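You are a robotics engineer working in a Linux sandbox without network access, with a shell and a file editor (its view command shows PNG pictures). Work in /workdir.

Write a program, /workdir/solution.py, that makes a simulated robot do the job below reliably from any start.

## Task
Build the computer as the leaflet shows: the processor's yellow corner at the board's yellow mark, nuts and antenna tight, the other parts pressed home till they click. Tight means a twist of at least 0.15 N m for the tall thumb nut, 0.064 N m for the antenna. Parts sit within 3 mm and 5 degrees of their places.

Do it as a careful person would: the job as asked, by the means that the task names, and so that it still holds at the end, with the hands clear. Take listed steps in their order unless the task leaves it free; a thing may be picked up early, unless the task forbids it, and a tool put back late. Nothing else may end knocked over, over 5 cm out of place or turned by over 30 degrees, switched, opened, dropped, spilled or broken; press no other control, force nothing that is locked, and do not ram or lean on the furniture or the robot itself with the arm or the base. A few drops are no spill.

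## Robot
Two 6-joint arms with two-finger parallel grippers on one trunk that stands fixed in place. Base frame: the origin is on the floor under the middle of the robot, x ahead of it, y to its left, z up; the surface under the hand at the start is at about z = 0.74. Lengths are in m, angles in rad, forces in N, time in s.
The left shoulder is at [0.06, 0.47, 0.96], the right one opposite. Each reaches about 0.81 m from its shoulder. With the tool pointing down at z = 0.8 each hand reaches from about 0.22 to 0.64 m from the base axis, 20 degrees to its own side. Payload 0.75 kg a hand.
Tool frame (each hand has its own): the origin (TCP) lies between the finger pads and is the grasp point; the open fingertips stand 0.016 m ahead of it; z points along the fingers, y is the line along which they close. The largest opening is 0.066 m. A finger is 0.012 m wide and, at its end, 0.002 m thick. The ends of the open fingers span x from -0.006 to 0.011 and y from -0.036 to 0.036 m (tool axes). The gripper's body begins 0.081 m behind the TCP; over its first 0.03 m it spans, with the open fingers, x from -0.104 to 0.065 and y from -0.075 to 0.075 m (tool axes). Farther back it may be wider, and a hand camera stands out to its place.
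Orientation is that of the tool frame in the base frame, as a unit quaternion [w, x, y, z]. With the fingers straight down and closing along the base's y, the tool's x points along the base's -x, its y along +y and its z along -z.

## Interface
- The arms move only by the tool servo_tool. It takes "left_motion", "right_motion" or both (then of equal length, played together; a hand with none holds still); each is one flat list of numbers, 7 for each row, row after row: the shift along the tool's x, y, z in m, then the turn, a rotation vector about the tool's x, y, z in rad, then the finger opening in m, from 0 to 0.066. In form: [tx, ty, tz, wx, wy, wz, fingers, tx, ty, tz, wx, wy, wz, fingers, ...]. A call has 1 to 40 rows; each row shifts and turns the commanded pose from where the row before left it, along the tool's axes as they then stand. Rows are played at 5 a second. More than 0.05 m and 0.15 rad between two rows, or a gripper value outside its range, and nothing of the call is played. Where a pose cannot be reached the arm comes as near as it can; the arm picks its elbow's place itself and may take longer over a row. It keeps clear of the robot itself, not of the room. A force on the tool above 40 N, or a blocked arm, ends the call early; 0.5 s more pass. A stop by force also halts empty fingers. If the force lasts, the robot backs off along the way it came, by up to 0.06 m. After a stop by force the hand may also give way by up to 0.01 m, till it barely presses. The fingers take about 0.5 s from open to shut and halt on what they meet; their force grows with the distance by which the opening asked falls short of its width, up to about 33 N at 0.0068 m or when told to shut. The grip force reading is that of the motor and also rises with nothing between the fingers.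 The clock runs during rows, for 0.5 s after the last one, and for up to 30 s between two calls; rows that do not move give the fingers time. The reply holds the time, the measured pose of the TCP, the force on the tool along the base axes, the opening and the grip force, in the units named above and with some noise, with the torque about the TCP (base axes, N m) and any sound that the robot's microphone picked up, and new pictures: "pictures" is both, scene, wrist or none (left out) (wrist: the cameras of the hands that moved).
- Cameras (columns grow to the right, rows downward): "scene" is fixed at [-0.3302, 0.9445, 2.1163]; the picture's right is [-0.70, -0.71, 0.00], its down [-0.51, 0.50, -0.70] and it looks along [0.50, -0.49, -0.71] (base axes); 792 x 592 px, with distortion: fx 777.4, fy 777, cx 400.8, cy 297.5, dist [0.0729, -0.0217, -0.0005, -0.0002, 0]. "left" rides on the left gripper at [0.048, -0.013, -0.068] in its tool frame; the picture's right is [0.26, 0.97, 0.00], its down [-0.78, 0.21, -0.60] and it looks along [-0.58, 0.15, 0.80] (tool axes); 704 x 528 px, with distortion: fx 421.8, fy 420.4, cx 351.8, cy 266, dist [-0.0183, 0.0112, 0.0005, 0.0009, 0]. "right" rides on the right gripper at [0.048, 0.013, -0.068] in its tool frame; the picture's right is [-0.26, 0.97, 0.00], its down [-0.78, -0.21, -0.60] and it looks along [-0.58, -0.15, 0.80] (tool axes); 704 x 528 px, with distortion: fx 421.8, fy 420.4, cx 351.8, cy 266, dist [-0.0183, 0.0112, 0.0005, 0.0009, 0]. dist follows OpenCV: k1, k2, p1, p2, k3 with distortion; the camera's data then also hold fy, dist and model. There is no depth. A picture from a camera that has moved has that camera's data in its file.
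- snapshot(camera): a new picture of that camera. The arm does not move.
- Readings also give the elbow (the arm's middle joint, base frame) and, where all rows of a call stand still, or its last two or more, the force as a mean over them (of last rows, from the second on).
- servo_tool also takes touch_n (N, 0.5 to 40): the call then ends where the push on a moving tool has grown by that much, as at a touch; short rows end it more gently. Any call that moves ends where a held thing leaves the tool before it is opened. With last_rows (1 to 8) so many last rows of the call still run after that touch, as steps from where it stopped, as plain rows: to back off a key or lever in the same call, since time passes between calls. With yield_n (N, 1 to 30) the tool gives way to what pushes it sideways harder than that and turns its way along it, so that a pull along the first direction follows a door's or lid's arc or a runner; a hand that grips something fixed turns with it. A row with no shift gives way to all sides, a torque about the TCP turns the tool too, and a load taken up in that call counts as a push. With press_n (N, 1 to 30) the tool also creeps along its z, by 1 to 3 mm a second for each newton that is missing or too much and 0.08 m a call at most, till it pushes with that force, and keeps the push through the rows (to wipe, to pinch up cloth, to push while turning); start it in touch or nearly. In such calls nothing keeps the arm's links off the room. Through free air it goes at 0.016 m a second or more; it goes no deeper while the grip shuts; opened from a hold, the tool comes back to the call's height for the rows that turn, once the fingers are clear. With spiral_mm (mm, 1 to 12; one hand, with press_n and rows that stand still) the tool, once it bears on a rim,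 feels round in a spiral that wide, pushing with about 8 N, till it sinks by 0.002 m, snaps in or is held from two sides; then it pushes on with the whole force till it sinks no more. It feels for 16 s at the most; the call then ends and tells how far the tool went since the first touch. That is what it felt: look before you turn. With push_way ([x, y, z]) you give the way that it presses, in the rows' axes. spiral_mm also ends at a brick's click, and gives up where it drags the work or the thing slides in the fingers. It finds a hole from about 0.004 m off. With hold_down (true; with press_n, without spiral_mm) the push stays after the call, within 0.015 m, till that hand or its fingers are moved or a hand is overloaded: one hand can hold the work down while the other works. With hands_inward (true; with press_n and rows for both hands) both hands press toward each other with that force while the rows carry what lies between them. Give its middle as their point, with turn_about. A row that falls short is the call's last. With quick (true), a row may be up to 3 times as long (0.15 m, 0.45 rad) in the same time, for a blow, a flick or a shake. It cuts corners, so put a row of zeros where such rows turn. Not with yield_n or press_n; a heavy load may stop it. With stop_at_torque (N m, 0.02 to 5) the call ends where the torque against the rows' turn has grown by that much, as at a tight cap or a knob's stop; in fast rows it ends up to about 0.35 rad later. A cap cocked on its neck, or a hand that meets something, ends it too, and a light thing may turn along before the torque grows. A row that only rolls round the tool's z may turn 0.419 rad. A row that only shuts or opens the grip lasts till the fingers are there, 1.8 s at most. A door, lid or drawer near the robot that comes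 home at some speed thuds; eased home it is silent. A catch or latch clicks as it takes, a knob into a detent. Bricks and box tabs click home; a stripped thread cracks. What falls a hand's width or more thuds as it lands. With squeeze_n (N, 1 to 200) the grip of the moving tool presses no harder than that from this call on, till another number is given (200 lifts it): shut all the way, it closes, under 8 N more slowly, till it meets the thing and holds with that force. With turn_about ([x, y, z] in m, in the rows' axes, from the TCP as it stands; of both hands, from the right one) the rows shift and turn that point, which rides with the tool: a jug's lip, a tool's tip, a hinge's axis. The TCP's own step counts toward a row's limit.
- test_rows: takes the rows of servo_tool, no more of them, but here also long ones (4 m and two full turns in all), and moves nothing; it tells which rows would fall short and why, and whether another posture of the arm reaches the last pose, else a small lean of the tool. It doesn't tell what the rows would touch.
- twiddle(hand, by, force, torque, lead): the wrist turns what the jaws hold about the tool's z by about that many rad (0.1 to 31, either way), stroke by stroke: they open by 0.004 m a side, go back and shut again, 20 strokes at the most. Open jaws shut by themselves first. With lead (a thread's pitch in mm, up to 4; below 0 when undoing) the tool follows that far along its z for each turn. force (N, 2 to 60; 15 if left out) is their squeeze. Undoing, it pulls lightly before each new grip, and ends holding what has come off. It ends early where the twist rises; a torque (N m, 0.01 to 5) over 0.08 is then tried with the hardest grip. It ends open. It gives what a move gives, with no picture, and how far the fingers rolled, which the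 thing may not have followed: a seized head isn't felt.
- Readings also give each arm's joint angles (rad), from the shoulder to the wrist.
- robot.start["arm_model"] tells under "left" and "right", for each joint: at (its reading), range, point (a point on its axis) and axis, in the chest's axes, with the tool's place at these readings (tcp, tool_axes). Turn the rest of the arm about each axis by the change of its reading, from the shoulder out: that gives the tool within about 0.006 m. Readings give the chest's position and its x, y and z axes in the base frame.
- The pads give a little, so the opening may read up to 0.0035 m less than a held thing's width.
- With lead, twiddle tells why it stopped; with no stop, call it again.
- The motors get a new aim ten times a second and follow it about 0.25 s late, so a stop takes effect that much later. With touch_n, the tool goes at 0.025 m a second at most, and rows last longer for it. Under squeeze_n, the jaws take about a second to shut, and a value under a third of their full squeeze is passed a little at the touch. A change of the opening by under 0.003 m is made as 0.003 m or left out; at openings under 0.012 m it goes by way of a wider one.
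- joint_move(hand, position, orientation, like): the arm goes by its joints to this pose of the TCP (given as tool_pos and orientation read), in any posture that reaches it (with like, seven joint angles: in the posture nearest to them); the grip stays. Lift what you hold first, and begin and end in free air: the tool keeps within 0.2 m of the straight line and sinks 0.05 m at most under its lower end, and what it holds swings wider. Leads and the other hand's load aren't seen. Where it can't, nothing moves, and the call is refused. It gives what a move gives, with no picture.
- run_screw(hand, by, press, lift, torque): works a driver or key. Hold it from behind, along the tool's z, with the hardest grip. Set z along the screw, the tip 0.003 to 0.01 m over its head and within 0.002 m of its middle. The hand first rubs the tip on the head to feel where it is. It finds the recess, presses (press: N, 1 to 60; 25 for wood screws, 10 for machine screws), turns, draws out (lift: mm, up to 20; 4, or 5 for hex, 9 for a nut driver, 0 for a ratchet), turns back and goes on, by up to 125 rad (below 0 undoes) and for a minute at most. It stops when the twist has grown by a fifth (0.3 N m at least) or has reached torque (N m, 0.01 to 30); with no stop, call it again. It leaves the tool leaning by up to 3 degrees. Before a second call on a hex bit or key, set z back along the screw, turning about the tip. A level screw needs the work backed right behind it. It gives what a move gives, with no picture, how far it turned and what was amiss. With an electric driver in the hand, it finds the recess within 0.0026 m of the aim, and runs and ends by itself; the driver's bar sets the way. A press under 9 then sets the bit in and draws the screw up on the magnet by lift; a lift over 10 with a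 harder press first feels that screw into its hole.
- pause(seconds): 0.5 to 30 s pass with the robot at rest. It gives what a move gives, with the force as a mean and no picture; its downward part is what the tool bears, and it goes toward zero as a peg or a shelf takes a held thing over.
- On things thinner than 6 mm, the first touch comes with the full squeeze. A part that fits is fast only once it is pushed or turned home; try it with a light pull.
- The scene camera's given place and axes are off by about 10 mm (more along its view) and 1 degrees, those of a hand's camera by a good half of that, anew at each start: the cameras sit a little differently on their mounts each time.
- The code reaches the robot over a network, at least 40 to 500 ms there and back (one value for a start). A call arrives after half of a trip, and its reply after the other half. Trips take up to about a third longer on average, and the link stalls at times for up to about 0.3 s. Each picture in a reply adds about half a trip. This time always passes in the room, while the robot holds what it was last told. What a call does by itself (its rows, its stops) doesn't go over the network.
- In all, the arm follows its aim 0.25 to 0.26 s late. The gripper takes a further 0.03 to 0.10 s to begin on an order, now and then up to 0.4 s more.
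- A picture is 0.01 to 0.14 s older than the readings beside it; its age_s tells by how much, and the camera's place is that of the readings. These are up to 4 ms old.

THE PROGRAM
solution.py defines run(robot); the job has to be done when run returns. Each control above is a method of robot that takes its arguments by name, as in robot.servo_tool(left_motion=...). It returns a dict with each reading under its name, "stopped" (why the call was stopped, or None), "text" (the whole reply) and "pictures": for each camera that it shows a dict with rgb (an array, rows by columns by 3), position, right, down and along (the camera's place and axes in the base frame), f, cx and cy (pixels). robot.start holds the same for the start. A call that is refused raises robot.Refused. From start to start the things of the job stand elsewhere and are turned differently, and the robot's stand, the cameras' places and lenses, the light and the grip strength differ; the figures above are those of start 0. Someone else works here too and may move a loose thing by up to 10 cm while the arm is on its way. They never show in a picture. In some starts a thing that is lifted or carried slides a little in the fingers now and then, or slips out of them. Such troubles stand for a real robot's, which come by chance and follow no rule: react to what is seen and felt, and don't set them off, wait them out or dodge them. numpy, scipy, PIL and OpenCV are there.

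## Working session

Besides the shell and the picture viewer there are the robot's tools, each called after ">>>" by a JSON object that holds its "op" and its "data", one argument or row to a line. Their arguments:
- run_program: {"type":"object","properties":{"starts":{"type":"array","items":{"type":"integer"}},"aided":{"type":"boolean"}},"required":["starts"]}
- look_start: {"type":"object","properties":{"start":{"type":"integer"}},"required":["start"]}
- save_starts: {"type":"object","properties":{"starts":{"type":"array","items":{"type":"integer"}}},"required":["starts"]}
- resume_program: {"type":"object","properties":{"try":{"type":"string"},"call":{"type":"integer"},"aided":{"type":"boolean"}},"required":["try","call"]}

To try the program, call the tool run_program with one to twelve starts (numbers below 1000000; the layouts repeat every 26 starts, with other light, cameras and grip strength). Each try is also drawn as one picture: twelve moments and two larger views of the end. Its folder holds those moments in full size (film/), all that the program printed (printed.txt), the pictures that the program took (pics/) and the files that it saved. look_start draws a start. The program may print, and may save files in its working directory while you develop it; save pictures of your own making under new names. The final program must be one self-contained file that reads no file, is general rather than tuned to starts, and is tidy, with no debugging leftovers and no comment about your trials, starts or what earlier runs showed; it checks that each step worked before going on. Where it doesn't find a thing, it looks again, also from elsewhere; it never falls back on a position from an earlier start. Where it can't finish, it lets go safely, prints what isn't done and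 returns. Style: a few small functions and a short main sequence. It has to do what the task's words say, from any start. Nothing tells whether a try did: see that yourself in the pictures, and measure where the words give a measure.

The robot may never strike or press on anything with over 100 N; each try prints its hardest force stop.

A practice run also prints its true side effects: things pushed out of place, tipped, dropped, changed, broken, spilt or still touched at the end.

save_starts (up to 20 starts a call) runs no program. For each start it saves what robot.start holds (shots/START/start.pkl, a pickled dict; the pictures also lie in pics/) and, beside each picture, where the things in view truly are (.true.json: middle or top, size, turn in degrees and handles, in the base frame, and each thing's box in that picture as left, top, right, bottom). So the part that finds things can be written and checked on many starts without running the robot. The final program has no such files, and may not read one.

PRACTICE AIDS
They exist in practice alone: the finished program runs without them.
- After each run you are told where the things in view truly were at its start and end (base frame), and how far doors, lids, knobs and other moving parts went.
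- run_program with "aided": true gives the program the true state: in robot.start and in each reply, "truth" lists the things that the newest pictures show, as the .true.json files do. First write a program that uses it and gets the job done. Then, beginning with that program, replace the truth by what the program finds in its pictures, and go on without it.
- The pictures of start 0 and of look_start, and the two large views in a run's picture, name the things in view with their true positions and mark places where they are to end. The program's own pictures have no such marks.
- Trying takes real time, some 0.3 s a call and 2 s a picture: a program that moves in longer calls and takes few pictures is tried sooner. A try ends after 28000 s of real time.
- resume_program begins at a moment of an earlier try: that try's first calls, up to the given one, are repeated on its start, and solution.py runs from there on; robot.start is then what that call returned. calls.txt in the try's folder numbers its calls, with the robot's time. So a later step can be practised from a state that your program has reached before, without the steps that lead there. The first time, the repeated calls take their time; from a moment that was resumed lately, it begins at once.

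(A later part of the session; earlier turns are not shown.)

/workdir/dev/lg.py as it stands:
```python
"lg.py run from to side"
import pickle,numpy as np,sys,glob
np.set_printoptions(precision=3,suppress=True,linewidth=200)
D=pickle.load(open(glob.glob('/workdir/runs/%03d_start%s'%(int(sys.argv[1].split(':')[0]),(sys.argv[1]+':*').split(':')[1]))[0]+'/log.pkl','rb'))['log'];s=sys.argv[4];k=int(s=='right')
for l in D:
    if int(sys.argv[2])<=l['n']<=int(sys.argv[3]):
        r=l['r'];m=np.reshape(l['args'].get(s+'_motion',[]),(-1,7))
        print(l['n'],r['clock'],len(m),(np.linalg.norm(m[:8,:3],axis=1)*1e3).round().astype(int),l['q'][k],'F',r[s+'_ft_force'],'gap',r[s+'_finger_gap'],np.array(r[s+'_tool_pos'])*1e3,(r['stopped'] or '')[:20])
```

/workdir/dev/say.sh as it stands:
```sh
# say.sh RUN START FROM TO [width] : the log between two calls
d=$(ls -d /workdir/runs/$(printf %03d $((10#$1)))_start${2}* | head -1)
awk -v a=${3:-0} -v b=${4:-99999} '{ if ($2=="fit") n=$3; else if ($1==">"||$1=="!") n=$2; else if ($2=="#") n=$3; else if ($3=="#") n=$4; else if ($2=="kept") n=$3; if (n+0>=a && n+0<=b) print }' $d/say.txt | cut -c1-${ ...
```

```bash
cd /workdir && cat src/l_main.py src/h_desk.py
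```

```text
# ---------------------------------------------------------------- the job

def fetch(part):
    """Takes a part up; one that is already on its thread is only reached for."""
    for _ in range(3 * part.fallen):
        if plan(part) or not turn_over(part):
            break
    if part.pose()[2, 2] > 0.99:
        bring_near(part)
    found = plan(part)
    if not found:
        raise Lost(part.root(), "I cannot reach the ")
    grip, part.seat = found
    DEBUG_SAY("plan", show(grip @ turn(Y, np.pi)), yaw_of(part.seat) / DEG, *[part.arm.angles(T @ grip).round(2) for T in (part.pose(), part.world.board.pose() @ part.seat)])
    if part.twist and part.parent is part.world.board:
        return reach_for(part, grip, opening(part.width))
    part.origin = part.parent, part.local
    pick(part, grip, part.width)
    DEBUG_KEEP(part.world, "picked", part)


def install(part):
    """Takes a part to its seat and fastens it; if it has twice failed to go in, it is put back and gripped anew."""
    if not part.done:
        park(part.world.other(part.arm))
        if part.parent is part.arm and part.mounts == 2:
            put_back(part)
        if part.parent is not part.arm:
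            fetch(part)
        if part.parent is part.arm:
            mount(part)
        if part.twist:
            screw(part)
        part.done = True
        let_go(part, part.world.board)
    if not part.twist:
        check(part)
    DEBUG_KEEP(part.world, "placed", part)


def withdraw(arm):
    """Stops pushing, opens an empty hand and lifts the hand a little."""
    arm.bear(arm.pose())
    if len(arm.family()) == 1 and arm.gap > EMPTY:
        arm.fingers(min(OPEN, arm.gap + 0.014))
    arm.play(arm.rows_to([raised(arm, arm.q, min(arm.pose()[2, 3] + 0.05, 1.0))], 0.008))


def persist(desk, step, *arguments):
    """Does a step; after a mishap, gets the hands clear, looks again and starts the step anew."""
    mishap = None
    for _ in range(6):
        try:
            for arm in desk.arms if mishap else ():
                withdraw(arm)
            if isinstance(mishap, Lost):
                find_again(mishap.thing)
            return step(*arguments)
        except Failed as error:
            DEBUG_TELL("mishap", error)
            DEBUG_KEEP(desk, "mishap")
            mishap = error
    raise mishap


def hands_off(desk):
    """Sets a part that is still held down where it came from, and takes the hands out of the way."""
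    for arm in desk.arms:
        withdraw(arm)
    for part in desk.held():
        park(desk.other(part.arm))
        put_back(part)
    for arm in desk.arms:
        park(arm)


def build(desk):
    for part in desk.parts:
        DEBUG_SAY("=====", part.name)
        persist(desk, install, part)


def run(robot):
    desk = Desk(robot)
    try:
        for arm in desk.arms:
            persist(desk, calibrate, arm)
        persist(desk, survey, desk)
        DEBUG_KEEP(desk, "surveyed")
        persist(desk, draw_board, desk)
        DEBUG_KEEP(desk, "drawn")
        build(desk)
    except Exception as error:
        tell("Stopped:", error)
    try:
        persist(desk, hands_off, desk)
    except (Failed, Hopeless) as error:
        tell("The hands are not clear:", error)
    left = [part.name for part in desk.parts if not part.done]
    tell("Not done: " + ", ".join(left) if left else "The computer is built.")


# ---------------------------------------------------------------- the desk and what is on it

SLIGHT, SLID = spread((0.4, 0.2, 0.4), (0.4, 0.7, 0.4)), spread((4, 0.5, 5), (1.5, 9, 1.5))


class Failed(Exception):
    pass


class Hopeless(Exception):
    pass


class Lost(Failed):
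    """A thing is not where it was thought to be."""

    def __init__(self, thing, message="I have lost the "):
        super().__init__(message + thing.name)
        self.thing = thing


class Thing(Body):
    """Something on the table that `arm` deals with, gripped `height` mm over its foot; it looks the same `turns` ways round."""

    def __init__(self, desk, name, solids, arm, turns=2, height=5):
        super().__init__(desk, name, solids)
        self.arm, self.turns, self.home, self.fallen = arm, turns, None, False
        self.height = height * MM
        self.width = np.ptp(self.section(self.height), axis=0)[:2].min()

    def section(self, low, high=np.inf):
        """The corners of the pieces that lie between two heights, wholly or in part."""
        return np.concatenate([s.corners for s in self.shape.solids if s.corners[:, 2].max() > low and s.corners[:, 2].min() < high])

    def root(self):
        """The rack or board that it stands in, or else itself."""
        return self.parent if isinstance(self.parent, Thing) else self

    def summit(self):
        """The height of its highest point, or of what stands in it."""
        return apply(self.pose(), self.whole().corners)[:, 2].max()

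    def doubts(self):
        if self.parent is self.arm:
            slight, slid = [adjoint(inv(self.local)) @ doubt for doubt in (SLIGHT, SLID)]
            return [slight, slid, np.c_[slid, np.r_[self.pose()[2, :3] * 15 * MM, 0, 0, 0]]]
        if self.parent is self.world.top and not self.fallen:
            return [planar(0.4, 0.2), planar(10, 5), planar(self.shape.size / 6 / MM, 8)]
        return [spread(0.4, 0.7), spread(2.5, 4)]


class Part(Thing):
    """It goes from `rest` in its rack to `seat` on the board, `depth` mm into it, and clicks, lies loose or takes a `twist`."""

    def __init__(self, desk, name, solids, arm, seat, depth, height, turns=2, rack=None, rest=(0, 0, 0), twist=0.0, clicks=True):
        super().__init__(desk, name, solids, arm, turns, height)
        self.seat, self.depth = shift(*np.multiply(seat, MM)), depth * MM
        self.twist, self.clicks, self.done = twist, clicks and not twist, False
        self.origin, self.mounts, self.misses = None, 0, []
        self.leverage = {"graphics card": 1.735, "cooler": 1.85}.get(name, 2.0)
        if rack:
            self.put(rack, shift(*np.multiply(rest, MM)), spread(0.3, 0.4))


def kit(desk):
    """The racks, and the parts in the order of the leaflet."""
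    left, right = desk.arms
    racks = stand, sticks, drives, plugs, cards = [
        Thing(desk, "processor stand", pedestal(), left, 1, 2), Thing(desk, "memory rack", memory_rack(), left, 1),
        Thing(desk, "drive rack", drive_rack(), right), Thing(desk, "holder", holder(), right, 1),
        Thing(desk, "card rack", card_rack(), right, 1)]
    slots = ("white", WHITE, -58, -19), ("white", WHITE, 58, 57), ("red", RED, -81, -57), ("red", RED, 81, 19)
    return racks, [
        Part(desk, "processor", processor(), left, (0, 0, 22.8), 3, 2.3, 1, stand, (0, 0, 16), clicks=False),
        Part(desk, "cooler", cooler(), left, (0, 0, 29), 14, 14, clicks=False),
        *[Part(desk, "thumb nut", nut(), left, (x, 0, 33), 10, 27, 0, twist=0.15) for x in (STUD, -STUD)],
        Part(desk, "fan", fan(), left, (0, 0, 57), 1, 4, 4),
        *[Part(desk, name + " memory stick", memory(colour), left, (-2, y, PCB), 7, 21, 2, sticks, (0, place, 5))
          for name, colour, y, place in slots],
        *[Part(desk, "drive", drive(), right, (19.9, y, 10.6), 22.3, 78, 2, drives, (0, place, 4))
          for y, place in ((-135.9, 24), (-166.9, -24))],
        Part(desk, "flash stick", flash(), right, (-80.1, -155, 11), 12, 32, 2, plugs, (0, 30, 4)),
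        Part(desk, "heat sink", heat_sink(), right, (-122, -96.1, PCB), 2.6, 5),
        Part(desk, "antenna", antenna(), right, (-140.1, -155, 21), 7, 40, 0, plugs, (0, -30, 15), twist=0.064),
        Part(desk, "graphics card", graphics_card(), right, (-90, 20, PCB), 7, 42, 1, cards, (26, 0, 5)),
        Part(desk, "sound card", sound_card(), right, (-150, 35, PCB), 7, 32, 1, cards, (-36, 0, 5))]


class Desk(World):
    def __init__(self, robot):
        super().__init__()
        self.robot, self.arms, self.gains, self.lenses, self.clicked = robot, [], {}, {}, False
        self.top = Body(self, "table")
        self.top.put(None, np.eye(4), adjoint(on_table(0.5, 0, 0)) @ spread((0, 0, 0.7), (0.05, 0.05, 0)))
        self.trunk = Body(self, "robot", trunk())
        self.trunk.put(None, np.eye(4), spread(0, 0))
        self.arms = self.left, self.right = Arm(self, "left"), Arm(self, "right")
        self.board = Thing(self, "board", board(), self.left, 1)
        self.racks, self.parts = kit(self)
        self.chip, self.chip_stand, self.holder = self.parts[0], self.racks[0], self.racks[3]

    def other(self, arm):
        return self.right if arm is self.left else self.left

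    def call(self, name, **arguments):
        try:
            reply = getattr(self.robot, name)(**arguments)
        except self.robot.Refused as error:
            raise Failed("a move was refused: " + str(error)) from error
        for arm in self.arms:
            arm.read(reply)
        self.clicked |= any(line.startswith("heard") and ("snap" in line or "click" in line) for line in reply["text"].splitlines())
        DEBUG_CALL(self, name, arguments, reply)
        return reply

    def mind_loads(self):
        for part in self.held():
            if part.arm.gap < EMPTY:
                part.put(self.top, part.pose(), spread(8, 8))
                raise Lost(part)

    def held(self):
        return [part for part in self.parts if part.parent is part.arm]

    def standing(self):
        return [b for b in self.bodies if b.parent is self.top and b.known()]

    def views(self, *arms):
        """New pictures of these arms' cameras."""
        reply = self.call("servo_tool", pictures="wrist", **{arm.name + "_motion": [0.0] * 6 + [arm.grip] for arm in arms})
        self.mind_loads()
        return [self.view(arm.camera, reply) for arm in arms]

    def view(self, camera, reply):
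        """A camera's picture, in colours scaled so that the table shows its usual one."""
        picture = reply["pictures"][camera.name]
        view = View(picture, camera.pose(), self.gains.get(camera, 1.0), camera)
        if camera not in self.gains:
            pixels = np.stack(np.meshgrid(*[np.arange(4, n, 8) for n in view.size]), -1).reshape(-1, 2)
            x, y, _ = view.ground(pixels, 0).T
            colours = view.rgb[pixels[:, 1], pixels[:, 0]][(x > 0.2) & (x < 0.8) & (np.abs(y) < 0.65)]
            colours = colours[colours.sum(1) > 0.7 * np.percentile(colours.sum(1), 85)]
            self.gains[camera] = np.array(TABLE) / np.median(colours, 0)
            view.rgb *= np.float32(self.gains[camera])
        self.lenses[camera] = view
        return view
```

```bash
cd /workdir && cat src/i_finding.py
```

```text
# ---------------------------------------------------------------- finding things

def sight(thing):
    """Fits a thing, and what it stands in, to a new picture of its arm's camera."""
    desk, root = thing.world, thing.root()
    view, = desk.views(thing.arm)
    share = desk.fit(root, view)
    if thing is not root:
        share += desk.fit(thing, view, doubts=thing.doubts()[:1 + int(share < 0.5)], least=0.55)
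    if not share:
        raise Lost(root)


def apart(shape, T, other, place):
    """The gap between the footprints of two shapes; below zero where they overlap."""
    gaps = []
    for a, b, between in ((shape, other, inv(T) @ place), (other, shape, inv(place) @ T)):
        corners = apply(between, b.corners)[:, :2]
        gaps += [*(corners.min(0) - a.high[:2]), *(a.low[:2] - corners.max(0))]
    return max(gaps)


def elbow_room(thing, T, but=None):
    return min([apart(thing.shape, T, b.shape, b.pose()) for b in thing.world.standing() if b not in (thing, but)], default=1.0)


def yellow_corner(view, chip):
    """The quarter turns that bring the processor's yellow corner to where a picture shows it."""
    quarters = [turn(Z, k * np.pi / 2) for k in range(4)]
    marks = np.array([apply(inv(view.camera.pose()) @ chip.pose() @ T, np.array([-11.5, 11.5, 6]) * MM) for T in quarters])
    DEBUG_SAY("yellow", view.sample(view.pixels(marks), 1.0) @ (1, 1, -2))
    return quarters[np.argmax(view.sample(view.pixels(marks), 1.0) @ (1, 1, -2))]


def guesses(view, thing):
    """The poses on the table at which a thing's colours show, and how well they fit."""
    shape, scene, view.T = thing.whole(), thing.world.scene(), view.camera.pose()
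    for score, T in spot(view, shape, np.arange(0, 360 / (thing.turns or 360), 15) * DEG, scene, 4):
        shown, whole = Edges(view, [(shape, T)] + scene), Edges(view, [(shape, T)], margin=-300)
        if score > 0.5 and elbow_room(thing, T) > -0.012 and shown.count > 0.7 * whole.count:
            yield score, T


def recognise(view, thing, options, doubt, least):
    """Of some rated poses for a thing, takes the one at which its edges fit a picture best, if they fit at any."""
    desk, best = thing.world, -np.inf
    before = after = desk.estimate()
    for score, T in list(options):
        thing.put(desk.top, T, doubt)
        share = desk.measure(view, thing, least)
        DEBUG_SAY("recognise", thing.name, share, float(score), T[:3, 3], round(yaw_of(T) / DEG), round(tilt_of(T) / DEG))
        if share >= least and share + score > best:
            best, after = share + score, desk.estimate()
        desk.restore(before)
    desk.restore(after)
    if thing.known() and thing in (desk.chip, desk.chip_stand) and thing.pose()[2, 2] > 0.5:
        thing.put(desk.top, thing.local @ yellow_corner(view, desk.chip), doubt)
        desk.fit(thing, view)
    thing.home = thing.local


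def look(arm, target):
    """Takes a picture from a pose, and fits what stands on the table to it."""
    travel(arm, target)
    view, = arm.world.views(arm)
    for thing in arm.world.standing():
        if not thing.fallen:
            arm.world.fit(thing, view, doubts=[planar(0.4, 0.2)], least=0.55)
    return view


def overviews(arm, points):
    """Takes pictures of these places on the table from high up, then again from other angles."""
    for distance, elevation, skip in ((0.36, 65, 0), (0.3, 55, 3), (0.3, 75, 5)):
        for x, y in points:
            poses = list(lookouts(arm, np.array([x, y, TABLE_Z]), [distance, distance - 0.04], [elevation, elevation - 12]))
            if poses:
                yield look(arm, poses[skip % len(poses)])


def beat(arm):
    """Places that between them take in an arm's side of the table."""
    return [(x, y * arm.sign) for x, y in ((0.45, 0.3), (0.68, 0.3), (0.58, 0.48), (0.35, 0.15))]


def find(arm, things, points):
    """Looks round these places till it has seen all the things. At first, a rack has to fit better than a part."""
    for thing in things:
        thing.put(arm.world.top, None, spread(0, 0))
    for count, view in enumerate(overviews(arm, points)):
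        for thing in things:
            if not thing.known():
                least = 0.55 if isinstance(thing, Part) else max(0.55, 0.75 - 0.02 * count)
                recognise(view, thing, guesses(view, thing), planar(np.clip(thing.shape.size / 10 / MM, 8, 30), 8), least)
        if all(thing.known() for thing in things):
            return
    raise Hopeless("I cannot find the " + ", ".join(thing.name for thing in things if not thing.known()))


def find_fallen(part):
    """Looks for a fallen part from ever new sides, till a picture bears out the pose that those before it gave."""
    desk, arm, ratings, ways = part.world, part.arm, [], [Z]
    around = point = apply(part.pose(), part.shape.middle)[:2]
    part.fallen, part.local, doubt = True, None, adjoint(shift(*part.shape.middle)) @ spread(3, 6)
    park(desk.other(arm))
    for count in range(8):
        poses = list(lookouts(arm, np.r_[point, TABLE_Z + 0.02], (0.24, 0.28) if part.known() else (0.3, 0.34), (48, 60, 72)))
        sides = [(T @ arm.camera.local)[:3, 3] - np.r_[point, TABLE_Z] for T in poses]
        if not poses:
            break
        k = np.argmin([max(np.dot(ways, side)) / norm(side) for side in sides])
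        view, ways = look(arm, poses[k]), ways + [sides[k] / norm(sides[k])]
        if count > 2 and part.known() and desk.fit(part, view, doubts=[doubt / 3], least=0.55):
            return
        part.local = None
        ratings.append(Novelty(view, part.shape, desk.scene()))
        options = pick_out(ratings, part.shape, around, flat=True) + pick_out(ratings, part.shape, around, flat=False)
        recognise(view, part, [(2 * score, T) for score, T in options if score > 0.15], doubt, 0.4)
        point = apply(part.pose(), part.shape.middle)[:2] if part.known() else around
        DEBUG_FOUND(part)
    part.local = None
    raise Hopeless("I cannot find the " + part.name)


def find_again(thing):
    """Searches round a thing's last place. The home of a rack that someone has moved moves along."""
    if isinstance(thing, Part) and thing.origin:
        return find_fallen(thing)
    desk, last, home = thing.world, thing.pose(), thing.home
    arm, (x, y) = desk.other(thing.arm) if len(thing.arm.family()) > 1 else thing.arm, last[:2, 3]
    find(arm, [thing], [(x, y), (x - 0.08, y + 0.05), (x + 0.06, y - 0.05), *beat(arm)])
    if not isinstance(thing, Part):
        thing.home = thing.local @ inv(last) @ home


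def calibrate(arm):
    """Learns how a hand's camera sits from how it shows the fingers; starts anew where a second picture does not agree."""
    desk, mount = arm.world, arm.camera.local
    desk.fit(arm, desk.view(arm.camera, desk.robot.start))
    park(arm)
    arm.fingers(0.025)
    for least in (0.55, 0.6, 0.5, 0.35):
        if desk.fit(arm, *desk.views(arm)) > least:
            return arm.fingers(OPEN)
        arm.camera.put(arm, mount, MOUNT)
        arm.roll(arm.q[5] + 0.6, rest=1)
    raise Hopeless("the " + arm.name + " camera does not show the fingers")


def survey(desk):
    """Learns what the joints are off by from the board, and where everything stands."""
    find(desk.left, [desk.board], [(0.55, 0.08), (0.45, 0.0), (0.65, 0.1)])
    for arm in desk.arms:
        list(itertools.islice(overviews(arm, [apply(desk.board.pose(), (-0.06, -0.03, 0))[:2]]), 3))
        things = [t for t in desk.racks + desk.parts if t.arm is arm and t.root() is t]
        find(arm, sorted(things, key=lambda thing: -thing.width), beat(arm))
        park(arm)
```

```bash
cd /workdir && cat src/j_taking.py
```

```text
# ---------------------------------------------------------------- taking and moving things

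TIP, PAD = np.array([3.6, 0, 17.6]) * MM, 7.6 * MM


def pinch(point, heading, lean):
    """The tool's pose with the lowest corner of its fingertips at a point."""
    return shift(*point) @ shift(z=5 * MM * abs(np.sin(lean))) @ pointing(heading, lean) @ shift(*-TIP)


def up(T, height):
    return shift(z=height) @ T


def hang(part, parent, doubt):
    part.put(parent, inv(parent.pose()) @ part.pose(), doubt)


def grips(thing, height, at_end=False):
    """The poses of the tool, in a thing's frame, that hold it across its narrow way, with their lean and the width held."""
    for heading in np.arange(0, 360, 90 if thing.turns else 30) * DEG:
        along, across, _ = (thing.section(height) @ rot(Z * heading)).T
        across = across[along < along.min() + 0.02] if at_end else across
        if np.ptp(across) < thing.width + MM:
            point = rot(Z * heading) @ ((along.min() + 7 * MM) * at_end, (across.min() + across.max()) / 2, height)
            for lean in np.arange(-35, 66, 5) * DEG:
                on_axis = shift(z=height + PAD) @ pointing(heading, lean) @ shift(z=PAD - TIP[2])
                yield pinch(point, heading, lean) if thing.turns else on_axis, lean, np.ptp(across)


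def seats(part):
    count = part.turns or 12
    return [part.seat @ turn(Z, 2 * np.pi * k / count) for k in range(count)]


def leverage(arm, T):
    """Grows with the torque that the shoulder needs to lift a load at a pose."""
    return norm(apply(T, [-PALM * Z, 0 * Z])[:, :2] - arm.shoulder[:2], axis=1) @ (2, 1)


def strain(arm, T, lift):
    """Grows as the arm nears the trunk or the ends of its joints, at a pose or over it."""
    q = np.array([arm.angles(T), arm.angles(up(T, lift))])
    spare = np.minimum(q - LIMITS[0], LIMITS[1] - q).min(0)
    if spare.min() <= 0.02:
        return np.inf
    room = arm.world.trunk.shape.distance(apply(T, arm.shape.corners)).min()
    return np.sum(np.maximum(0, 1 - spare / 0.6) ** 2 + 0.03 / spare) + 0.05 * abs(q[0, 5]) + 25 * max(0, 0.07 - room)


def from_above(T):
    """Tells whether the tool points down enough, with its fingers about level."""
    return T[2, 2] < -0.45 and abs(T[2, 1]) < 0.42


def plan(part):
    """The best grip and seat with which the arm has reach and room at both ends, or None."""
    arm, board, options = part.arm, part.world.board, []
    for grip, lean, _ in grips(part, part.height):
        T = part.pose() @ grip
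        cost = strain(arm, T, 0.05) + (lean ** 2 + (np.pi - tilt_of(T)) ** 2) / 2
        cost += 12 * max(0, leverage(arm, T) - part.leverage + 0.06)
        if cost < np.inf and leverage(arm, T) < part.leverage and from_above(T):
            options += [(cost + strain(arm, board.pose() @ seat @ grip, 0.05), grip, seat) for seat in seats(part)]
    room = options and Clearance(arm, [part], min(OPEN, part.width + 0.012))
    for cost, grip, seat in sorted(options, key=lambda option: option[0]):
        if cost < np.inf and min(room(arm.angles(T @ grip)) for T in (part.pose(), board.pose() @ seat)) > -2 * MM:
            return grip, seat


def reach_for(thing, grip, gap):
    """Brings the open fingers round a thing, to the pose `grip` in its frame, looking on the way."""
    arm, tip = thing.arm, apply(thing.pose() @ grip, TIP)[2]
    rise = apply(thing.pose(), thing.shape.corners)[:, 2].max() - tip
    arm.grip = OPEN
    travel(arm, up(thing.pose() @ grip, thing.root().summit() - tip + 0.03))
    sight(thing)
    arm.grip = gap
    arm.glide(up(thing.pose() @ grip, rise + 0.008))
    sight(thing)
    arm.steer(up(thing.pose() @ grip, rise + 0.006), TIP, 1.0 * MM, 3 * MM)
    arm.glide(up(thing.pose() @ grip, 1 * MM), 0.006)
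    arm.steer(thing.pose() @ grip, TIP, 0.8 * MM, 0.7 * MM, 6)
    DEBUG_SAY("at grip", show(inv(thing.pose() @ grip) @ arm.pose()))
    if not arm.at(thing.pose() @ grip, 4.5 * MM, 0.1):
        raise Failed("the fingers do not get round the " + thing.name)


def shut_on(thing, width, excess):
    """Grips a thing of that width. On a wide one the fingers first stop short, so that a miss does not sweep it away."""
    arm, least = thing.arm, width - 4.5 * MM if width > 0.015 else EMPTY
    for gap in (least - 2.5 * MM, 0):
        arm.fingers(gap)
        st("shut", thing.arm)
        if arm.gap < least:
            break
    if not least < arm.gap < width + excess:
        raise Failed("the fingers have missed the " + thing.name)


def settle(chip, grip):
    """Sets the fingertips down on the ledge round the processor's lid."""
    arm, target = chip.arm, chip.pose() @ grip
    arm.fingers(chip.width + 2.5 * MM)
    for force in (1.5, 2.5, 3.5, 4.5):
        arm.bear(target, force, TIP)
        DEBUG_SAY("on ledge", show(inv(target) @ arm.pose()))
        if (apply(arm.pose(), TIP) - apply(target, TIP))[2] < 1 * MM:
            return
    raise Failed("a finger has landed on the processor's lid")


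def pick(part, grip, width):
    """Takes a part across that width and lifts it. The processor goes by its lid."""
    arm, by_lid = part.arm, part is part.world.chip and width == part.width
    part.misses.append(part.pose() @ grip)
    reach_for(part, up(grip, 1.7 * MM * by_lid), opening(width - 8 * MM * part.fallen))
    if by_lid:
        settle(part, grip)
    shut_on(part, width, 1.2 * MM)
    held = moved(grip, twist_of(inv(part.pose() @ grip) @ arm.pose()) * (1, 0, not by_lid, 0, 1, 0))
    part.put(arm, inv(held), adjoint(held) @ spread((1.0, 0.5, 1.0), (1, 1.5, 1)))
    part.fallen, part.misses, low = False, [], arm.pose()
    arm.haul(up(low, 0.036), 0.013)
    if (arm.pose() - low)[2, 3] < 0.015:
        part.leverage = leverage(arm, low) - 0.03
        arm.bear(low)
        let_go(part, part.origin[0])
        raise Failed("the arm cannot lift the " + part.name + " so far out")


def skewed(grip, angle):
    point = apply(grip, TIP)
    return shift(*point) @ turn(Z, angle) @ shift(*-point) @ grip


def opening(width, skew=0.0):
    return min(OPEN, width + 0.018 + 0.04 * abs(skew))


def way(start, goal):
    return [moved(start, twist_of(inv(start) @ goal) * k / 6) for k in range(1, 7)]


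def slide(thing, goal, handle, grip, width, skew=0.0):
    """Draws a thing to a goal by a handle; fingers that come `skew` to the handle turn it as they shut."""
    arm = thing.arm
    reach_for(handle, skewed(grip, skew), opening(width, skew))
    shut_on(handle, width, 6 * MM)
    hold = inv(thing.pose()) @ handle.pose() @ grip
    arm.haul(goal @ hold, 0.02)
    arm.bear(arm.pose())
    there = arm.pose() @ inv(hold)
    thing.put(thing.world.top, on_table(*there[:2, 3], yaw_of(there)), planar(4, 3))
    arm.fingers(width + 0.014)
    arm.glide(up(arm.pose(), thing.summit() - apply(arm.pose(), TIP)[2] + 0.02))
    sight(thing)
    DEBUG_SAY("slid", thing.name, show(inv(goal) @ thing.pose()), "from home", show(inv(thing.home) @ thing.pose()))
    if norm((goal - thing.pose())[:2, 3]) > 0.02:
        raise Failed("the " + thing.name + " has not come along")


def handhold(thing, goal):
    """The best hold for sliding a light thing to a goal, on it or on the nearest card in it: handle, grip, width and skew, or None."""
    arm, options = thing.arm, []
    handle = thing if thing.width < OPEN else thing.family()[-1]
    heights = [handle.height] * 2 + [handle.shape.high[2] - 6 * MM, 0.5 * MM] * isinstance(thing, Part)
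    for rank, height in enumerate(heights):
        for grip, lean, width in grips(handle, height, rank > 0):
            there = goal @ inv(thing.pose()) @ handle.pose() @ grip
            cost = 0.3 * rank + lean ** 2 + strain(arm, there, 0.05)
            for skew in np.array([0, 10, -10, 16, -16, 25, -25]) * DEG if cost < np.inf else ():
                deeper = shift(*np.cross(grip[:3, 1], Z) * abs(skew) * width / 2) @ grip
                T = handle.pose() @ skewed(deeper, skew)
                options.append((cost + strain(arm, T, 0.05) + 6 * skew ** 2, T, there, height, deeper, width, skew))
    for cost, T, there, height, grip, width, skew in sorted(options, key=lambda option: option[0]):
        if cost < np.inf and all(map(arm.reaches, way(T, there))):
            if Clearance(arm, gap=opening(width, skew))(arm.angles(T)) > min(1.5 * MM, height - MM):
                DEBUG_SAY("move", thing.name, cost, show(grip @ turn(Y, np.pi)), skew / DEG, show(inv(thing.home) @ goal))
                return handle, grip, width, skew


def astray(thing, T):
    """How far a pose is from a thing's home; 1 is as far as it may be left."""
    return norm([norm((T - thing.home)[:2, 3]) / 0.045, wrap(yaw_of(T) - yaw_of(thing.home)) / (26 * DEG)], 8)


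def slides(thing, goal, but=None):
    """Tells whether a thing gets to a goal without meeting others."""
    least = min(0.008, elbow_room(thing, thing.pose(), but) - 0.002)
    return all(elbow_room(thing, T, but) > least for T in way(thing.pose(), goal))


def places(thing, xs, ys, angles):
    """Poses round a thing's home, the nearest first."""
    goals = [shift(x, y) @ thing.home @ turn(Z, angle * DEG) for x, y, angle in itertools.product(xs, ys, angles)]
    return sorted(goals, key=lambda T: astray(thing, T))


def bring_near(part):
    """Slides a part, or its rack, to where the arm can take it; with its last part a rack goes back as far as it can."""
    root = part.root()

    def within_reach(T, spare):
        here, found = root.local, True
        for slack in (-5 * DEG, 5 * DEG):
            root.local = shift(spare) @ T @ turn(Z, slack)
            found = found and plan(part)
        root.local = here
        return found

    last = root in part.world.racks and root is not part.world.holder and root.family()[1:] == [part]
    if root is part.world.board or plan(part) and not (last and astray(root, root.pose()) > 1):
        return
    for spare in (0.035, 0.012) if root is part else [0.012]:
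        for goal in places(root, np.arange(0, -0.13, -0.02), np.array([0, 0.03, 0.06]) * part.arm.sign, range(-60, 61, 6)):
            hold = slides(root, goal) and within_reach(goal, spare) and handhold(root, goal)
            if hold:
                return slide(root, goal, *hold)


def handy(desk, T):
    """Tells whether the hands can point straight down at the seats of a board that lies at T."""
    parts = [part for part in desk.parts if part.twist or part.name == "heat sink"]
    return all(part.arm.angles(up(T @ part.seat, 0.085) @ pointing(0))[2] > 0.72 for part in parts)


def draw_board(desk):
    """Pulls the board near by the rib of its long card slot, along the way for which the holder has to yield least."""
    board, holder, options = desk.board, desk.holder, []
    if handy(desk, shift(-0.012) @ board.pose()):
        return
    asides = places(holder, (0, -0.015, 0.015), np.arange(0, -0.15, -0.004), (0, 12, -12))
    asides = [holder.pose()] + [T for T in asides if slides(holder, T)]
    for y, angle in itertools.product((0, 0.01, 0.02, 0.03), (0, -5, -10, -14)):
        for goal in (shift(x, y) @ board.pose() @ turn(Z, angle * DEG) for x in np.arange(0, -0.3, -0.01)):
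            if handy(desk, goal):
                break
        path = way(board.pose(), goal)
        aside = next((T for T in asides if all(apart(board.shape, B, holder.shape, T) > 0.006 for B in path[::-1])), asides[0])
        cost = max(astray(holder, aside), 0.7) + 2 * y - 0.015 * angle + 3 * max(0, 0.4 - goal[0, 3])
        options.append((cost + 9 * (not slides(board, goal, holder)), goal, aside))
    cost, goal, aside = min(options, key=lambda option: option[0])
    if norm((aside - holder.pose())[:3, 3]) > 0.005:
        hold = handhold(holder, aside)
        if not hold:
            raise Lost(holder, "I cannot get hold of the ")
        slide(holder, aside, *hold)
        park(desk.right)
    slide(board, goal, board, pinch((-0.09, -0.021, (PCB + 1.5) * MM), -np.pi / 2, 0.5), 0.009)
```

```bash
cd /workdir && bash dev/say.sh 068 351 200 260 220
```

```text
shut # 200 p [625.3 393.4 783.5] lag [ -0. -24.   1.  -1.  -2.   0.] F [-0.9  0.4  0. ] gap 19.7
haul # 201 p [623.3 393.8 790.1] lag [  0. -34.  -4.  -2.   1.   2.] F [ 0.8  0.  -7.2] gap 19.7
haul # 202 p [624.6 393.3 795.2] lag [ -0. -34.  -4.   0.  -3.   4.] F [-2.3  0.7 -7.7] gap 19.7
haul # 203 p [627.8 393.  811.1] lag [ -1. -29.  -3.   3.   5.   4.] F [10.6 -1.  -5.7] gap 19.7
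haul # 204 p [624.2 394.  817.2] lag [ -1. -35.   0.  -0.  -3.   1.] F [-2.8  0.2 -7.4] gap 19.7
== kept 204 picked thumb nut t 418.9
   . left travel [0.467 0.072 0.86 ] spare 0.0019 2
   . watch 28
   . right travel [ 0.4   -0.032  0.923] spare 0.007 1
   . right travel [ 0.4   -0.032  0.923] spare 0.007 1
   . fit 207 right board 0.85 900 u 1.6 [ 1.  -1.3 -1.2 -0.2 -0.   0. ]
   . fit 207 left board 0.84 900 u 1.6 [ 0.1  0.9  0.3  0.1 -0.   0.1]
   . fit 207 right thumb nut 0.65 76 u 1.6 [ 1.5  0.2 -0.   0.3  0.2  0. ]
   . fit 207 left thumb nut 0.44 266 u 1.0 [-0.2 -0.2 -0.  -0.1 -0.1 -0. ]
   . fit 207 right thumb nut 0.67 76 u 0.5 [ 1.5  0.4 -0.2  0.5  0.5  0.1]
   . fit 207 left thumb nut 0.43 263 u 1.1 [-0.3 -0.5  0.  -0.3 -0.   0. ]
  > 207 [ 1.2  3.2 45.8  0.9 -0.3  0.1] [ 2.8  2.2 45.7  0.9 -0.2 -0. ] 0.65 F [ 2.7 -2.4 -2. ] true z 79 [-2.9 -0.1 -1.1] 1
   . fit 209 right board 0.85 900 u 0.5 [-0.1  0.1  0.1 -0.  -0.   0. ]
   . fit 209 left board 0.79 900 u 1.7 [-0.2 -0.4  0.2 -0.  -0.  -0. ]
   . fit 209 right thumb nut 0.63 64 u 0.5 [-0.   0.1  0.1  0.1  0.2  0.1]
   . fit 209 left thumb nut 0.49 266 u 1.1 [-0.3  0.1 -0.1  0.2  0.2  0.1]
   . fit 209 right thumb nut 0.69 62 u 0.2 [-0.1  0.2  0.2  0.3  0.4  0.1]
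   . fit 209 left thumb nut 0.48 264 u 1.1 [-0.3  0.  -0.2  0.1  0.1  0.1]
  > 209 [ 2.9 -0.9 15.5  0.2 -0.4 -0.2] [ 2.3 -0.4 15.2  0.5  0.  -0.1] 0.63 F [ 3.4 -2.6  4.4] true z 48 [-3.8 -0.  -1.6] 1
   . fit 214 right board 0.84 900 u 0.5 [-0.1  0.1 -0.  -0.   0.  -0.1]
   . fit 214 left board 0.79 900 u 2.0 [ 0.3 -0.2 -0.  -0.  -0.   0. ]
   . fit 214 right thumb nut 0.68 67 u 0.3 [ 0.2  0.   0.1  0.  -0.2  0. ]
   . fit 214 left thumb nut 0.47 265 u 0.5 [-0.1 -0.   0.  -0.  -0.1  0. ]
   . fit 214 right thumb nut 0.68 66 u 0.1 [ 0.2  0.   0.1  0.  -0.4  0. ]
   . fit 214 left thumb nut 0.51 264 u 0.8 [-0.1 -0.   0.  -0.  -0.2 -0. ]
  > 214 [-1.3  0.9 11.7  0.1  0.6 -0.2] [-0.7  0.8 12.4  0.1  0.2 -0.1] 0.68 F [-3.4  2.5 -4.4] true z 45 [-2.7  0.5 -0.4] 0
   . fit 220 right board 0.84 900 u 1.0 [-0.4 -0.  -0.1 -0.   0.   0. ]
   . fit 220 left board 0.76 900 u 0.7 [-0.1  0.1 -0.3  0.   0.  -0. ]
   . fit 220 right thumb nut 0.68 59 u 0.4 [ 0.   0.  -0.   0.   0.2  0.1]
   . fit 220 left thumb nut 0.51 264 u 0.9 [-0.2  0.1 -0.   0.2 -0.  -0. ]
   . fit 220 right thumb nut 0.7 58 u 0.2 [-0.1  0.2 -0.2  0.2  0.6  0.1]
   . fit 220 left thumb nut 0.46 262 u 0.8 [-0.2  0.2  0.   0.3 -0.  -0. ]
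  > 220 [-0.5 -0.4  5.1 -0.3 -0.   0.4] [-0.2 -0.1  5.3 -0.1  0.1  0.4] 0.68 F [-7.6  6.5  4.4] true z 39 [-4.1  0.5 -1.5] 0
   . right travel [ 0.3  -0.46  1.02] spare 0.007 1
   . stroke 5.39 0.0045 0.0197 ('true z 42',)
   . stroke 5.397 0.0036 0.0 ('true z -8',)
243 mishap the fingers have slipped off the thumb nut
== kept 243 mishap  t 502.5
   . plan [ -2.6   0.   44.3   0.  -15.    0. ] -30.0 [-0.79  0.74  1.26  0.06  0.88 -0.35] [-0.79  0.75  1.26  0.06  0.87 -0.35]
   . left travel [0.466 0.073 0.865] spare 0.0066 1
   . fit 250 left board 0.74 900 u 0.5 [0.2 0.4 0.2 0.  0.  0.2]
   . fit 250 left thumb nut 0.13 227 u 1.8 [ 0.2  0.8  0.2 -1.   0.2  0. ]
   . fit 252 left board 0.73 900 u 0.7 [-0.2  0.  -0.1  0.  -0.  -0.1]
   . fit 252 left thumb nut 0.14 261 u 1.9 [ 0.   0.9  0.1 -1.2  0.1 -0. ]
   . at grip [-0.   0.4  0.3 -0.1  0.2  0.3]
   . stroke 5.399 0.0036 0.0 ('true z -8',)
272 mishap the fingers have slipped off the thumb nut
```

```bash
cd /workdir && python3 dev/lg.py 068:351 214 245 left; cat src/f_arms.py
```

```text
214 443.1 1 [0] [-0.782  0.725  1.255  0.042  0.902 -0.328] F [-3.4, 2.5, -4.4] gap 0.0194 [468.7  72.9 832.8] 
215 445.3 3 [2 0 0] [-0.782  0.724  1.253  0.04   0.893 -0.332] F [4.7, -5.8, -4.0] gap 0.0194 [470.4  71.1 834.4] 
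216 446.8 3 [3 0 0] [-0.784  0.722  1.262  0.047  0.888 -0.337] F [1.3, 0.4, -4.0] gap 0.0194 [469.2  72.  832.8] 
217 448.3 3 [1 0 0] [-0.785  0.722  1.261  0.047  0.89  -0.333] F [7.6, -6.0, -3.9] gap 0.0194 [469.   71.7 833.1] 
218 449.8 3 [1 0 0] [-0.785  0.721  1.261  0.045  0.89  -0.339] F [0.8, -0.2, -4.1] gap 0.0194 [468.7  71.6 833.3] 
219 453.5 14 [3 3 3 3 3 3 3 3] [-0.783  0.734  1.265  0.04   0.878 -0.339] F [-7.6, 7.9, 4.9] gap 0.0194 [468.3  72.1 825.5] 
220 454.5 1 [0] [-0.783  0.734  1.265  0.04   0.878 -0.339] F [-7.6, 6.5, 4.4] gap 0.0194 [468.4  72.1 825.5] 
221 459.2 0 [] [-0.783  0.735  1.263  0.04   0.88  -0.339] F [-6.3, 5.4, 6.4] gap 0.0194 [468.4  72.1 825.4] 
222 460.6 0 [] [-0.783  0.735  1.263  0.04   0.88  -0.339] F [-5.4, 5.3, 6.6] gap 0.0194 [468.4  72.1 825.4] 
223 462.6 5 [3 3 0 0 0] [-0.783  0.735  1.263  0.04   0.88  -0.339] F [5.9, -6.7, 9.1] gap 0.0194 [468.5  72.  825.4] 
224 464.3 3 [0 0 0] [-0.782  0.735  1.269  0.038  0.873 -0.339] F [4.5, -5.7, 2.3] gap 0.0305 [468.2  72.3 823.9] 
225 466.6 7 [1 1 1 1 1 1 1] [-0.762  0.946  0.84  -0.037  1.341 -0.286] F [-17.8, 15.9, 1.8] gap 0.0305 [470.5  68.6 823.6] 
226 469.0 8 [0 0 0 0 0 0 0 0] [-0.76   0.955  0.821 -0.038  1.357 -2.698] F [-11.4, 11.1, 0.1] gap 0.0305 [471.4  68.8 823.7] 
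227 470.5 3 [18  0  0] [-0.76   0.953  0.841 -0.035  1.34  -2.697] F [9.8, -8.0, -3.8] gap 0.0305 [470.5  70.3 819.1] 
228 472.0 3 [6 0 0] [-0.76   0.951  0.829 -0.035  1.361 -2.702] F [7.6, -6.5, -4.5] gap 0.0305 [470.1  70.8 824. ] 
229 473.5 3 [1 0 0] [-0.76   0.95   0.828 -0.035  1.361 -2.702] F [6.1, -4.2, -3.8] gap 0.0305 [470.2  70.4 824.6] 
230 475.0 3 [0 0 0] [-0.76   0.949  0.827 -0.035  1.361 -2.697] F [3.2, -3.9, -4.4] gap 0.0305 [470.6  70.  825.5] 
231 476.7 3 [0 0 0] [-0.761  0.948  0.813 -0.035  1.376 -2.697] F [-9.6, 9.8, -5.4] gap 0.0197 [471.   69.3 830.5] 
232 481.0 15 [0 0 0 0 0 0 0 0] [-0.763  0.944  0.813 -0.033  1.363  2.693] F [2.0, -2.7, -3.6] gap 0.0197 [472.5  66.8 832.3] 
233 482.6 4 [0 0 0 0] [-0.763  0.944  0.812 -0.033  1.364  2.693] F [2.8, -2.5, -2.3] gap 0.0197 [472.6  66.7 832.7] 
234 484.1 3 [0 0 0] [-0.763  0.943  0.813 -0.031  1.362  2.693] F [14.0, -13.4, -0.9] gap 0.0308 [473.   66.7 832.8] 
235 485.6 3 [6 0 0] [-0.762  0.943  0.822 -0.035  1.358  2.707] F [14.7, -13.7, -0.8] gap 0.0308 [471.7  67.5 830.3] 
236 487.1 3 [4 0 0] [-0.762  0.944  0.845 -0.033  1.342  2.695] F [15.7, -14.7, -0.4] gap 0.0308 [470.1  69.8 823.4] 
237 491.1 15 [0 0 0 0 0 0 0 0] [-0.76   0.942  0.841 -0.037  1.346 -2.697] F [1.8, -1.1, -2.2] gap 0.0308 [470.5  69.4 825.7] 
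238 492.5 3 [1 0 0] [-0.761  0.942  0.84  -0.031  1.345 -2.697] F [11.6, -10.7, 0.0] gap 0.0308 [471.4  70.1 825.8] 
239 494.1 3 [1 0 0] [-0.761  0.941  0.842 -0.037  1.345 -2.704] F [13.2, -13.2, 0.4] gap 0.0308 [470.2  69.4 825.7] 
240 495.5 3 [1 0 0] [-0.761  0.941  0.845 -0.031  1.34  -2.697] F [13.5, -12.6, -0.4] gap 0.0308 [471.3  70.1 825. ] 
241 497.0 3 [1 0 0] [-0.76   0.941  0.85  -0.037  1.339 -2.702] F [-1.5, 1.1, -2.2] gap 0.0308 [469.9  70.2 823.5] 
242 498.6 3 [0 0 0] [-0.76   0.94   0.85  -0.038  1.34  -2.704] F [-4.3, 4.4, -2.0] gap 0.0 [469.6  70.  823.9] 
243 502.5 15 [0 0 0 0 0 0 0 0] [-0.761  0.939  0.859 -0.035  1.332  2.693] F [9.4, -9.8, -0.8] gap 0.0 [469.4  70.8 821.9] 
244 504.2 4 [0 0 0 0] [-0.761  0.939  0.859 -0.035  1.332  2.693] F [7.9, -8.2, -0.8] gap 0.0 [469.4  70.9 821.9] 
245 506.5 7 [7 7 8 8 8 8 8] [-0.759  0.911  0.78  -0.035  1.459  2.697] F [-1.9, 2.6, -7.1] gap 0.0 [468.3  72.7 861.1] 


# ---------------------------------------------------------------- the arms

UPPER, FORE, PALM = np.array([0.05955, 0, 0.3]), 0.3, 0.1997
LIMITS = np.array([[-2.9, -1.7, 0.52, -2.9, 0.25, -2.98], [2.9, 1.21, 2.9, 2.9, 2.14, 2.98]])
LAG = np.array([[-0.7, -26, -1.5, -1, -0.5, 0], [0.7, 5, 1.5, 1, 0.5, 0]]) * 1e-3
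STIFFNESS = np.array([280, 220, 450, 23, 107, 15])
MOUNT = spread((4.5, 4.5, 8), 0.5)
OPEN, EMPTY = 0.066, 0.0005


def links(shoulder, q):
    """The tool's pose, and a point and the axis of each joint."""
    R, p, points, axes = np.eye(3), shoulder, [], []
    reaches = 0 * X, UPPER, FORE * X, 0 * X, 0 * X, PALM * X
    for axis, angle, reach in zip((Z, Y, Y, X, Y, X), q - (0, 0, np.pi / 2, 0, 0, 0), reaches):
        points.append(p)
        axes.append(R @ axis)
        R = R @ rot(axis * angle)
        p = p + R @ reach
    return pose(R @ rot(Y * np.pi / 2), p), np.array(points), np.array(axes)


def joints(shoulder, T):
    """The joint angles for a pose of the tool; those of the stretched arm where it is too far."""
    w, upper = T[:3, 3] - PALM * T[:3, 2] - shoulder, norm(UPPER)
    bend = np.arccos(np.clip((w @ w - upper ** 2 - FORE ** 2) / (2 * upper * FORE), -1, 1))
    lean = np.arctan2(norm(w[:2]), w[2]) - np.arctan2(FORE * np.sin(bend), upper + FORE * np.cos(bend))
    waist, crook = np.arctan2(w[1], w[0]), np.arctan2(UPPER[0], UPPER[2])
    M = (rot(Z * waist) @ rot(Y * (lean + bend - np.pi / 2))).T @ T[:3, :3] @ rot(-Y * np.pi / 2)
    return np.array([waist, lean - crook, bend + crook, np.arctan2(M[1, 0], -M[2, 0]), np.arccos(np.clip(M[0, 0], -1, 1)),
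                     np.arctan2(M[0, 1], M[0, 2])])


def pointing(heading, tilt=0.0):
    """A tool that points down, leaning by `tilt` toward `heading`, with its camera on the side away from there."""
    return turn(Z, heading) @ turn(Y, np.pi - tilt)


def camera_pose(picture):
    axes = np.array([picture["right"], picture["down"], picture["along"]]).T
    return pose(Rotation.from_matrix(axes).as_matrix(), picture["position"])


class Arm(Body):
    """`q` are the joint readings, `errors` what they are off by, and `lag` how far the command is ahead of them."""

    def __init__(self, world, side):
        self.stand = Body(world, side)
        self.stand.put(None, np.eye(4), spread(1.5, 0.02))
        super().__init__(world, side, hand(OPEN))
        start, self.sign = world.robot.start, 1 if side == "left" else -1
        self.shoulder = np.add(start["chest position"], start["arm_model"][side]["point"][1])
        self.errors, self.lag, self.q, self.gap, self.grip = np.zeros(6), LAG.mean(0), None, OPEN, OPEN
        self.put(self.stand, np.eye(4), np.diag([1, 1, 1, 3.5, 2.5, 3.5]) * DEG)
        self.read(start)
        self.camera = Body(world, side)
        self.camera.put(self, inv(self.pose()) @ camera_pose(start["pictures"][side]), MOUNT)

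    def read(self, reply):
        q = np.array(reply[self.name + "_joint angles"])[[0, 1, 3, 4, 5, 6]] * np.where([1, 0, 0, 1, 0, 1], -self.sign, 1)
        T = links(self.shoulder, q)[0]
        q = q + np.linalg.pinv(self.rates(q)[:3]) @ apply(inv(T), reply[self.name + "_tool_pos"])
        if self.q is not None:
            self.loosen(np.eye(6) * 0.05 * DEG * np.sqrt(np.abs(q - self.q).max()))
            self.lag = self.lag + self.q - q
        self.q, self.force = q, np.array(reply[self.name + "_ft_force"])
        if abs(reply[self.name + "_finger_gap"] - self.gap) > 0.15 * MM:
            self.gap = reply[self.name + "_finger_gap"]
            self.shape = Shape(hand(self.gap))

    def rates(self, q):
        """The tool's twist, in its own axes, for a turn of each joint."""
        T, points, axes = links(self.shoulder, q)
        return np.c_[np.cross(axes, T[:3, 3] - points) @ T[:3, :3], axes @ T[:3, :3]].T

    def pose(self, q=None):
        return self.stand.local @ links(self.shoulder, (self.q if q is None else q) + self.errors)[0]

    def jacobian(self):
        J = adjoint(inv(self.pose()) @ self.stand.local) @ self.stand.jacobian()
        J[:, self.slots] = self.rates(self.q + self.errors)
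        return J

    def correct(self, change):
        self.errors = self.errors + change

    def angles(self, T):
        return joints(self.shoulder, inv(self.stand.local) @ T) - self.errors

    def reaches(self, T, spare=0.0):
        q = self.angles(T)
        return bool(np.all((q > LIMITS[0] + spare) & (q < LIMITS[1] - spare)))

    def must_reach(self, T):
        if not self.reaches(T, -0.06):
            raise Failed("the " + self.name + " arm does not reach its aim")

    def at(self, T, distance, angle):
        step = twist_of(inv(self.pose()) @ T)
        return norm(step[:3]) < distance and norm(step[3:]) < angle

    def play(self, path=(), rest=0, wiggle=0.0, touching=False, **options):
        """Commands the joint angles of a path one after another, then stands still for `rest` rows.

        The robot leaves out tiny changes of its aim; a wiggle of the wrist makes it take them up.
        """
        aims, q = [self.q + self.lag, *path], self.q
        if wiggle:
            aims += [aims[-1] + np.eye(6)[5] * wiggle, aims[-1]]
        poses = [links(self.shoulder, aim)[0] for aim in aims]
        steps = [twist_of(inv(a) @ b) for a, b in zip(poses, poses[1:])] + [np.zeros(6)] * rest
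        for aim in aims:
            q = np.clip(q, aim - LAG[1], aim - LAG[0])
        for first in range(0, len(steps), 40):
            rows = [float(v) for step in steps[first:first + 40] for v in (*step, self.grip)]
            reply = self.world.call("servo_tool", **{self.name + "_motion": rows}, **options)
            reply["stopped"] = reply["stopped"] or "out of reach" in reply["text"]
            if reply["stopped"]:
                break
        touching = touching or not len(path) or norm(self.force) > 22
        self.lag = np.zeros(6) if reply["stopped"] else aims[-1] - (self.q if touching else q)
        self.world.mind_loads()
        return reply

    def rows_to(self, stops, pace=0.04, load=0.0):
        """The commands that lead through stops (joint angles), each joint ahead by what its friction and load cost."""
        path, q, aim = [], self.q, self.q + self.lag
        for stop in stops:
            lag = np.where(np.abs(stop - q) < 0.001, np.clip(aim - q, *LAG), np.where(stop > q, LAG[1], LAG[0]))
            goal = np.clip(stop + load + lag, *LIMITS)
            poses = [links(self.shoulder, aim + (goal - aim) * k / 8)[0] for k in range(9)]
            longest = max(np.max(norm(twist_of(inv(a) @ b).reshape(2, 3), axis=1) / (pace, 0.135)) for a, b in zip(poses, poses[1:]))
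            path += list(np.linspace(aim, goal, int(8 * longest) + 2)[1:])
            q, aim = stop, goal
        return path

    def line(self, target, spacing):
        T = self.pose()
        step = twist_of(inv(T) @ target)
        count = int(max(norm(step[:3]), norm(step[3:]) / 7) / spacing) + 1
        return [self.angles(moved(T, step * k / count)) for k in range(1, count + 1)]

    def glide(self, target, pace=0.012):
        """Moves the tool along a straight line."""
        if self.play(self.rows_to(self.line(target, pace), 1.5 * pace))["stopped"]:
            raise Failed("something has stopped the " + self.name + " hand")

    def haul(self, target, spacing):
        """Takes a load along a straight line; the command runs ahead by as much as the arm has fallen behind."""
        load = np.zeros(6)
        for stop in self.line(target, spacing):
            for _ in range(4):
                if self.play(self.rows_to([stop], 0.005, load), rest=1, touching=True)["stopped"] or self.gap < EMPTY:
                    return
                load += stop - self.q
                st("haul", self)
                if self.at(self.pose(stop), 0.005, 0.06):
                    break

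    def bear(self, target, force=0.0, point=(0, 0, 0), pace=3 * MM, **options):
        """Heads for a pose against whatever is in the way, pushing down on `point` (tool axes) with a further force."""
        push = -force * self.pose()[2, :3]
        load = self.rates(self.q).T @ np.r_[push, np.cross(point, push)] / STIFFNESS
        self.loosen(np.eye(6) * 0.03 * DEG)
        return self.play(self.rows_to([self.angles(target)], pace, load), rest=3, touching=True, **options)

    def feel_about(self, width):
        """Presses down and feels round for a way in. That shifts the command, which is then set back to where the arm is."""
        reply = self.play(rest=10, press_n=9, spiral_mm=width, push_way=[float(v) for v in -self.pose()[2, :3]])
        position, orientation, like = [reply[self.name + key] for key in ("_tool_pos", "_orientation", "_joint angles")]
        self.world.call("joint_move", hand=self.name, position=position, orientation=orientation, like=like)
        self.lag = np.zeros(6)

    def steer(self, target, point=(0, 0, 0), within=0.5 * MM, slack=1.5 * MM, tries=4):
        """Brings `point` (tool axes) to its place at the target pose, level `within` and in height within `slack`."""
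        self.must_reach(target)
        if not self.at(target, 0.015, 0.2):
            self.glide(target, 0.006)
        for _ in range(tries):
            T = self.pose()
            there = apply(T, point)
            weigh = np.diag(1 / np.r_[within, within, slack, [0.8 * DEG, 0.8 * DEG, 0.6 * DEG]])
            error = weigh @ np.r_[apply(target, point) - there, rotvec(target @ inv(T))]
            DEBUG_STEER(self, error / np.diag(weigh))
            if norm(error) < 1.2:
                return
            J = weigh @ adjoint(shift(*-there) @ T) @ self.rates(self.q + self.errors)
            change = np.linalg.lstsq(J * (1, 0, 1, 1, 1, 1), error, rcond=1e-6)[0]
            if norm(J @ change - error) > 0.7:
                change = np.linalg.lstsq(J, error, rcond=1e-6)[0]
            if self.play(self.rows_to([self.q + change * (0.6 if norm(error) < 3 else 0.9)]), wiggle=0.04)["stopped"]:
                return

    def roll(self, angle, step=0.4, **options):
        """Turns the last joint alone to that angle."""
        aim = self.q + self.lag
        return self.play(np.linspace(aim, np.r_[aim[:5], angle], int(abs(angle - aim[5]) / step) + 2)[1:], **options)

    def fingers(self, gap, **options):
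        self.grip = float(np.clip(gap, 0, OPEN))
        return self.play(rest=3, **options)
```

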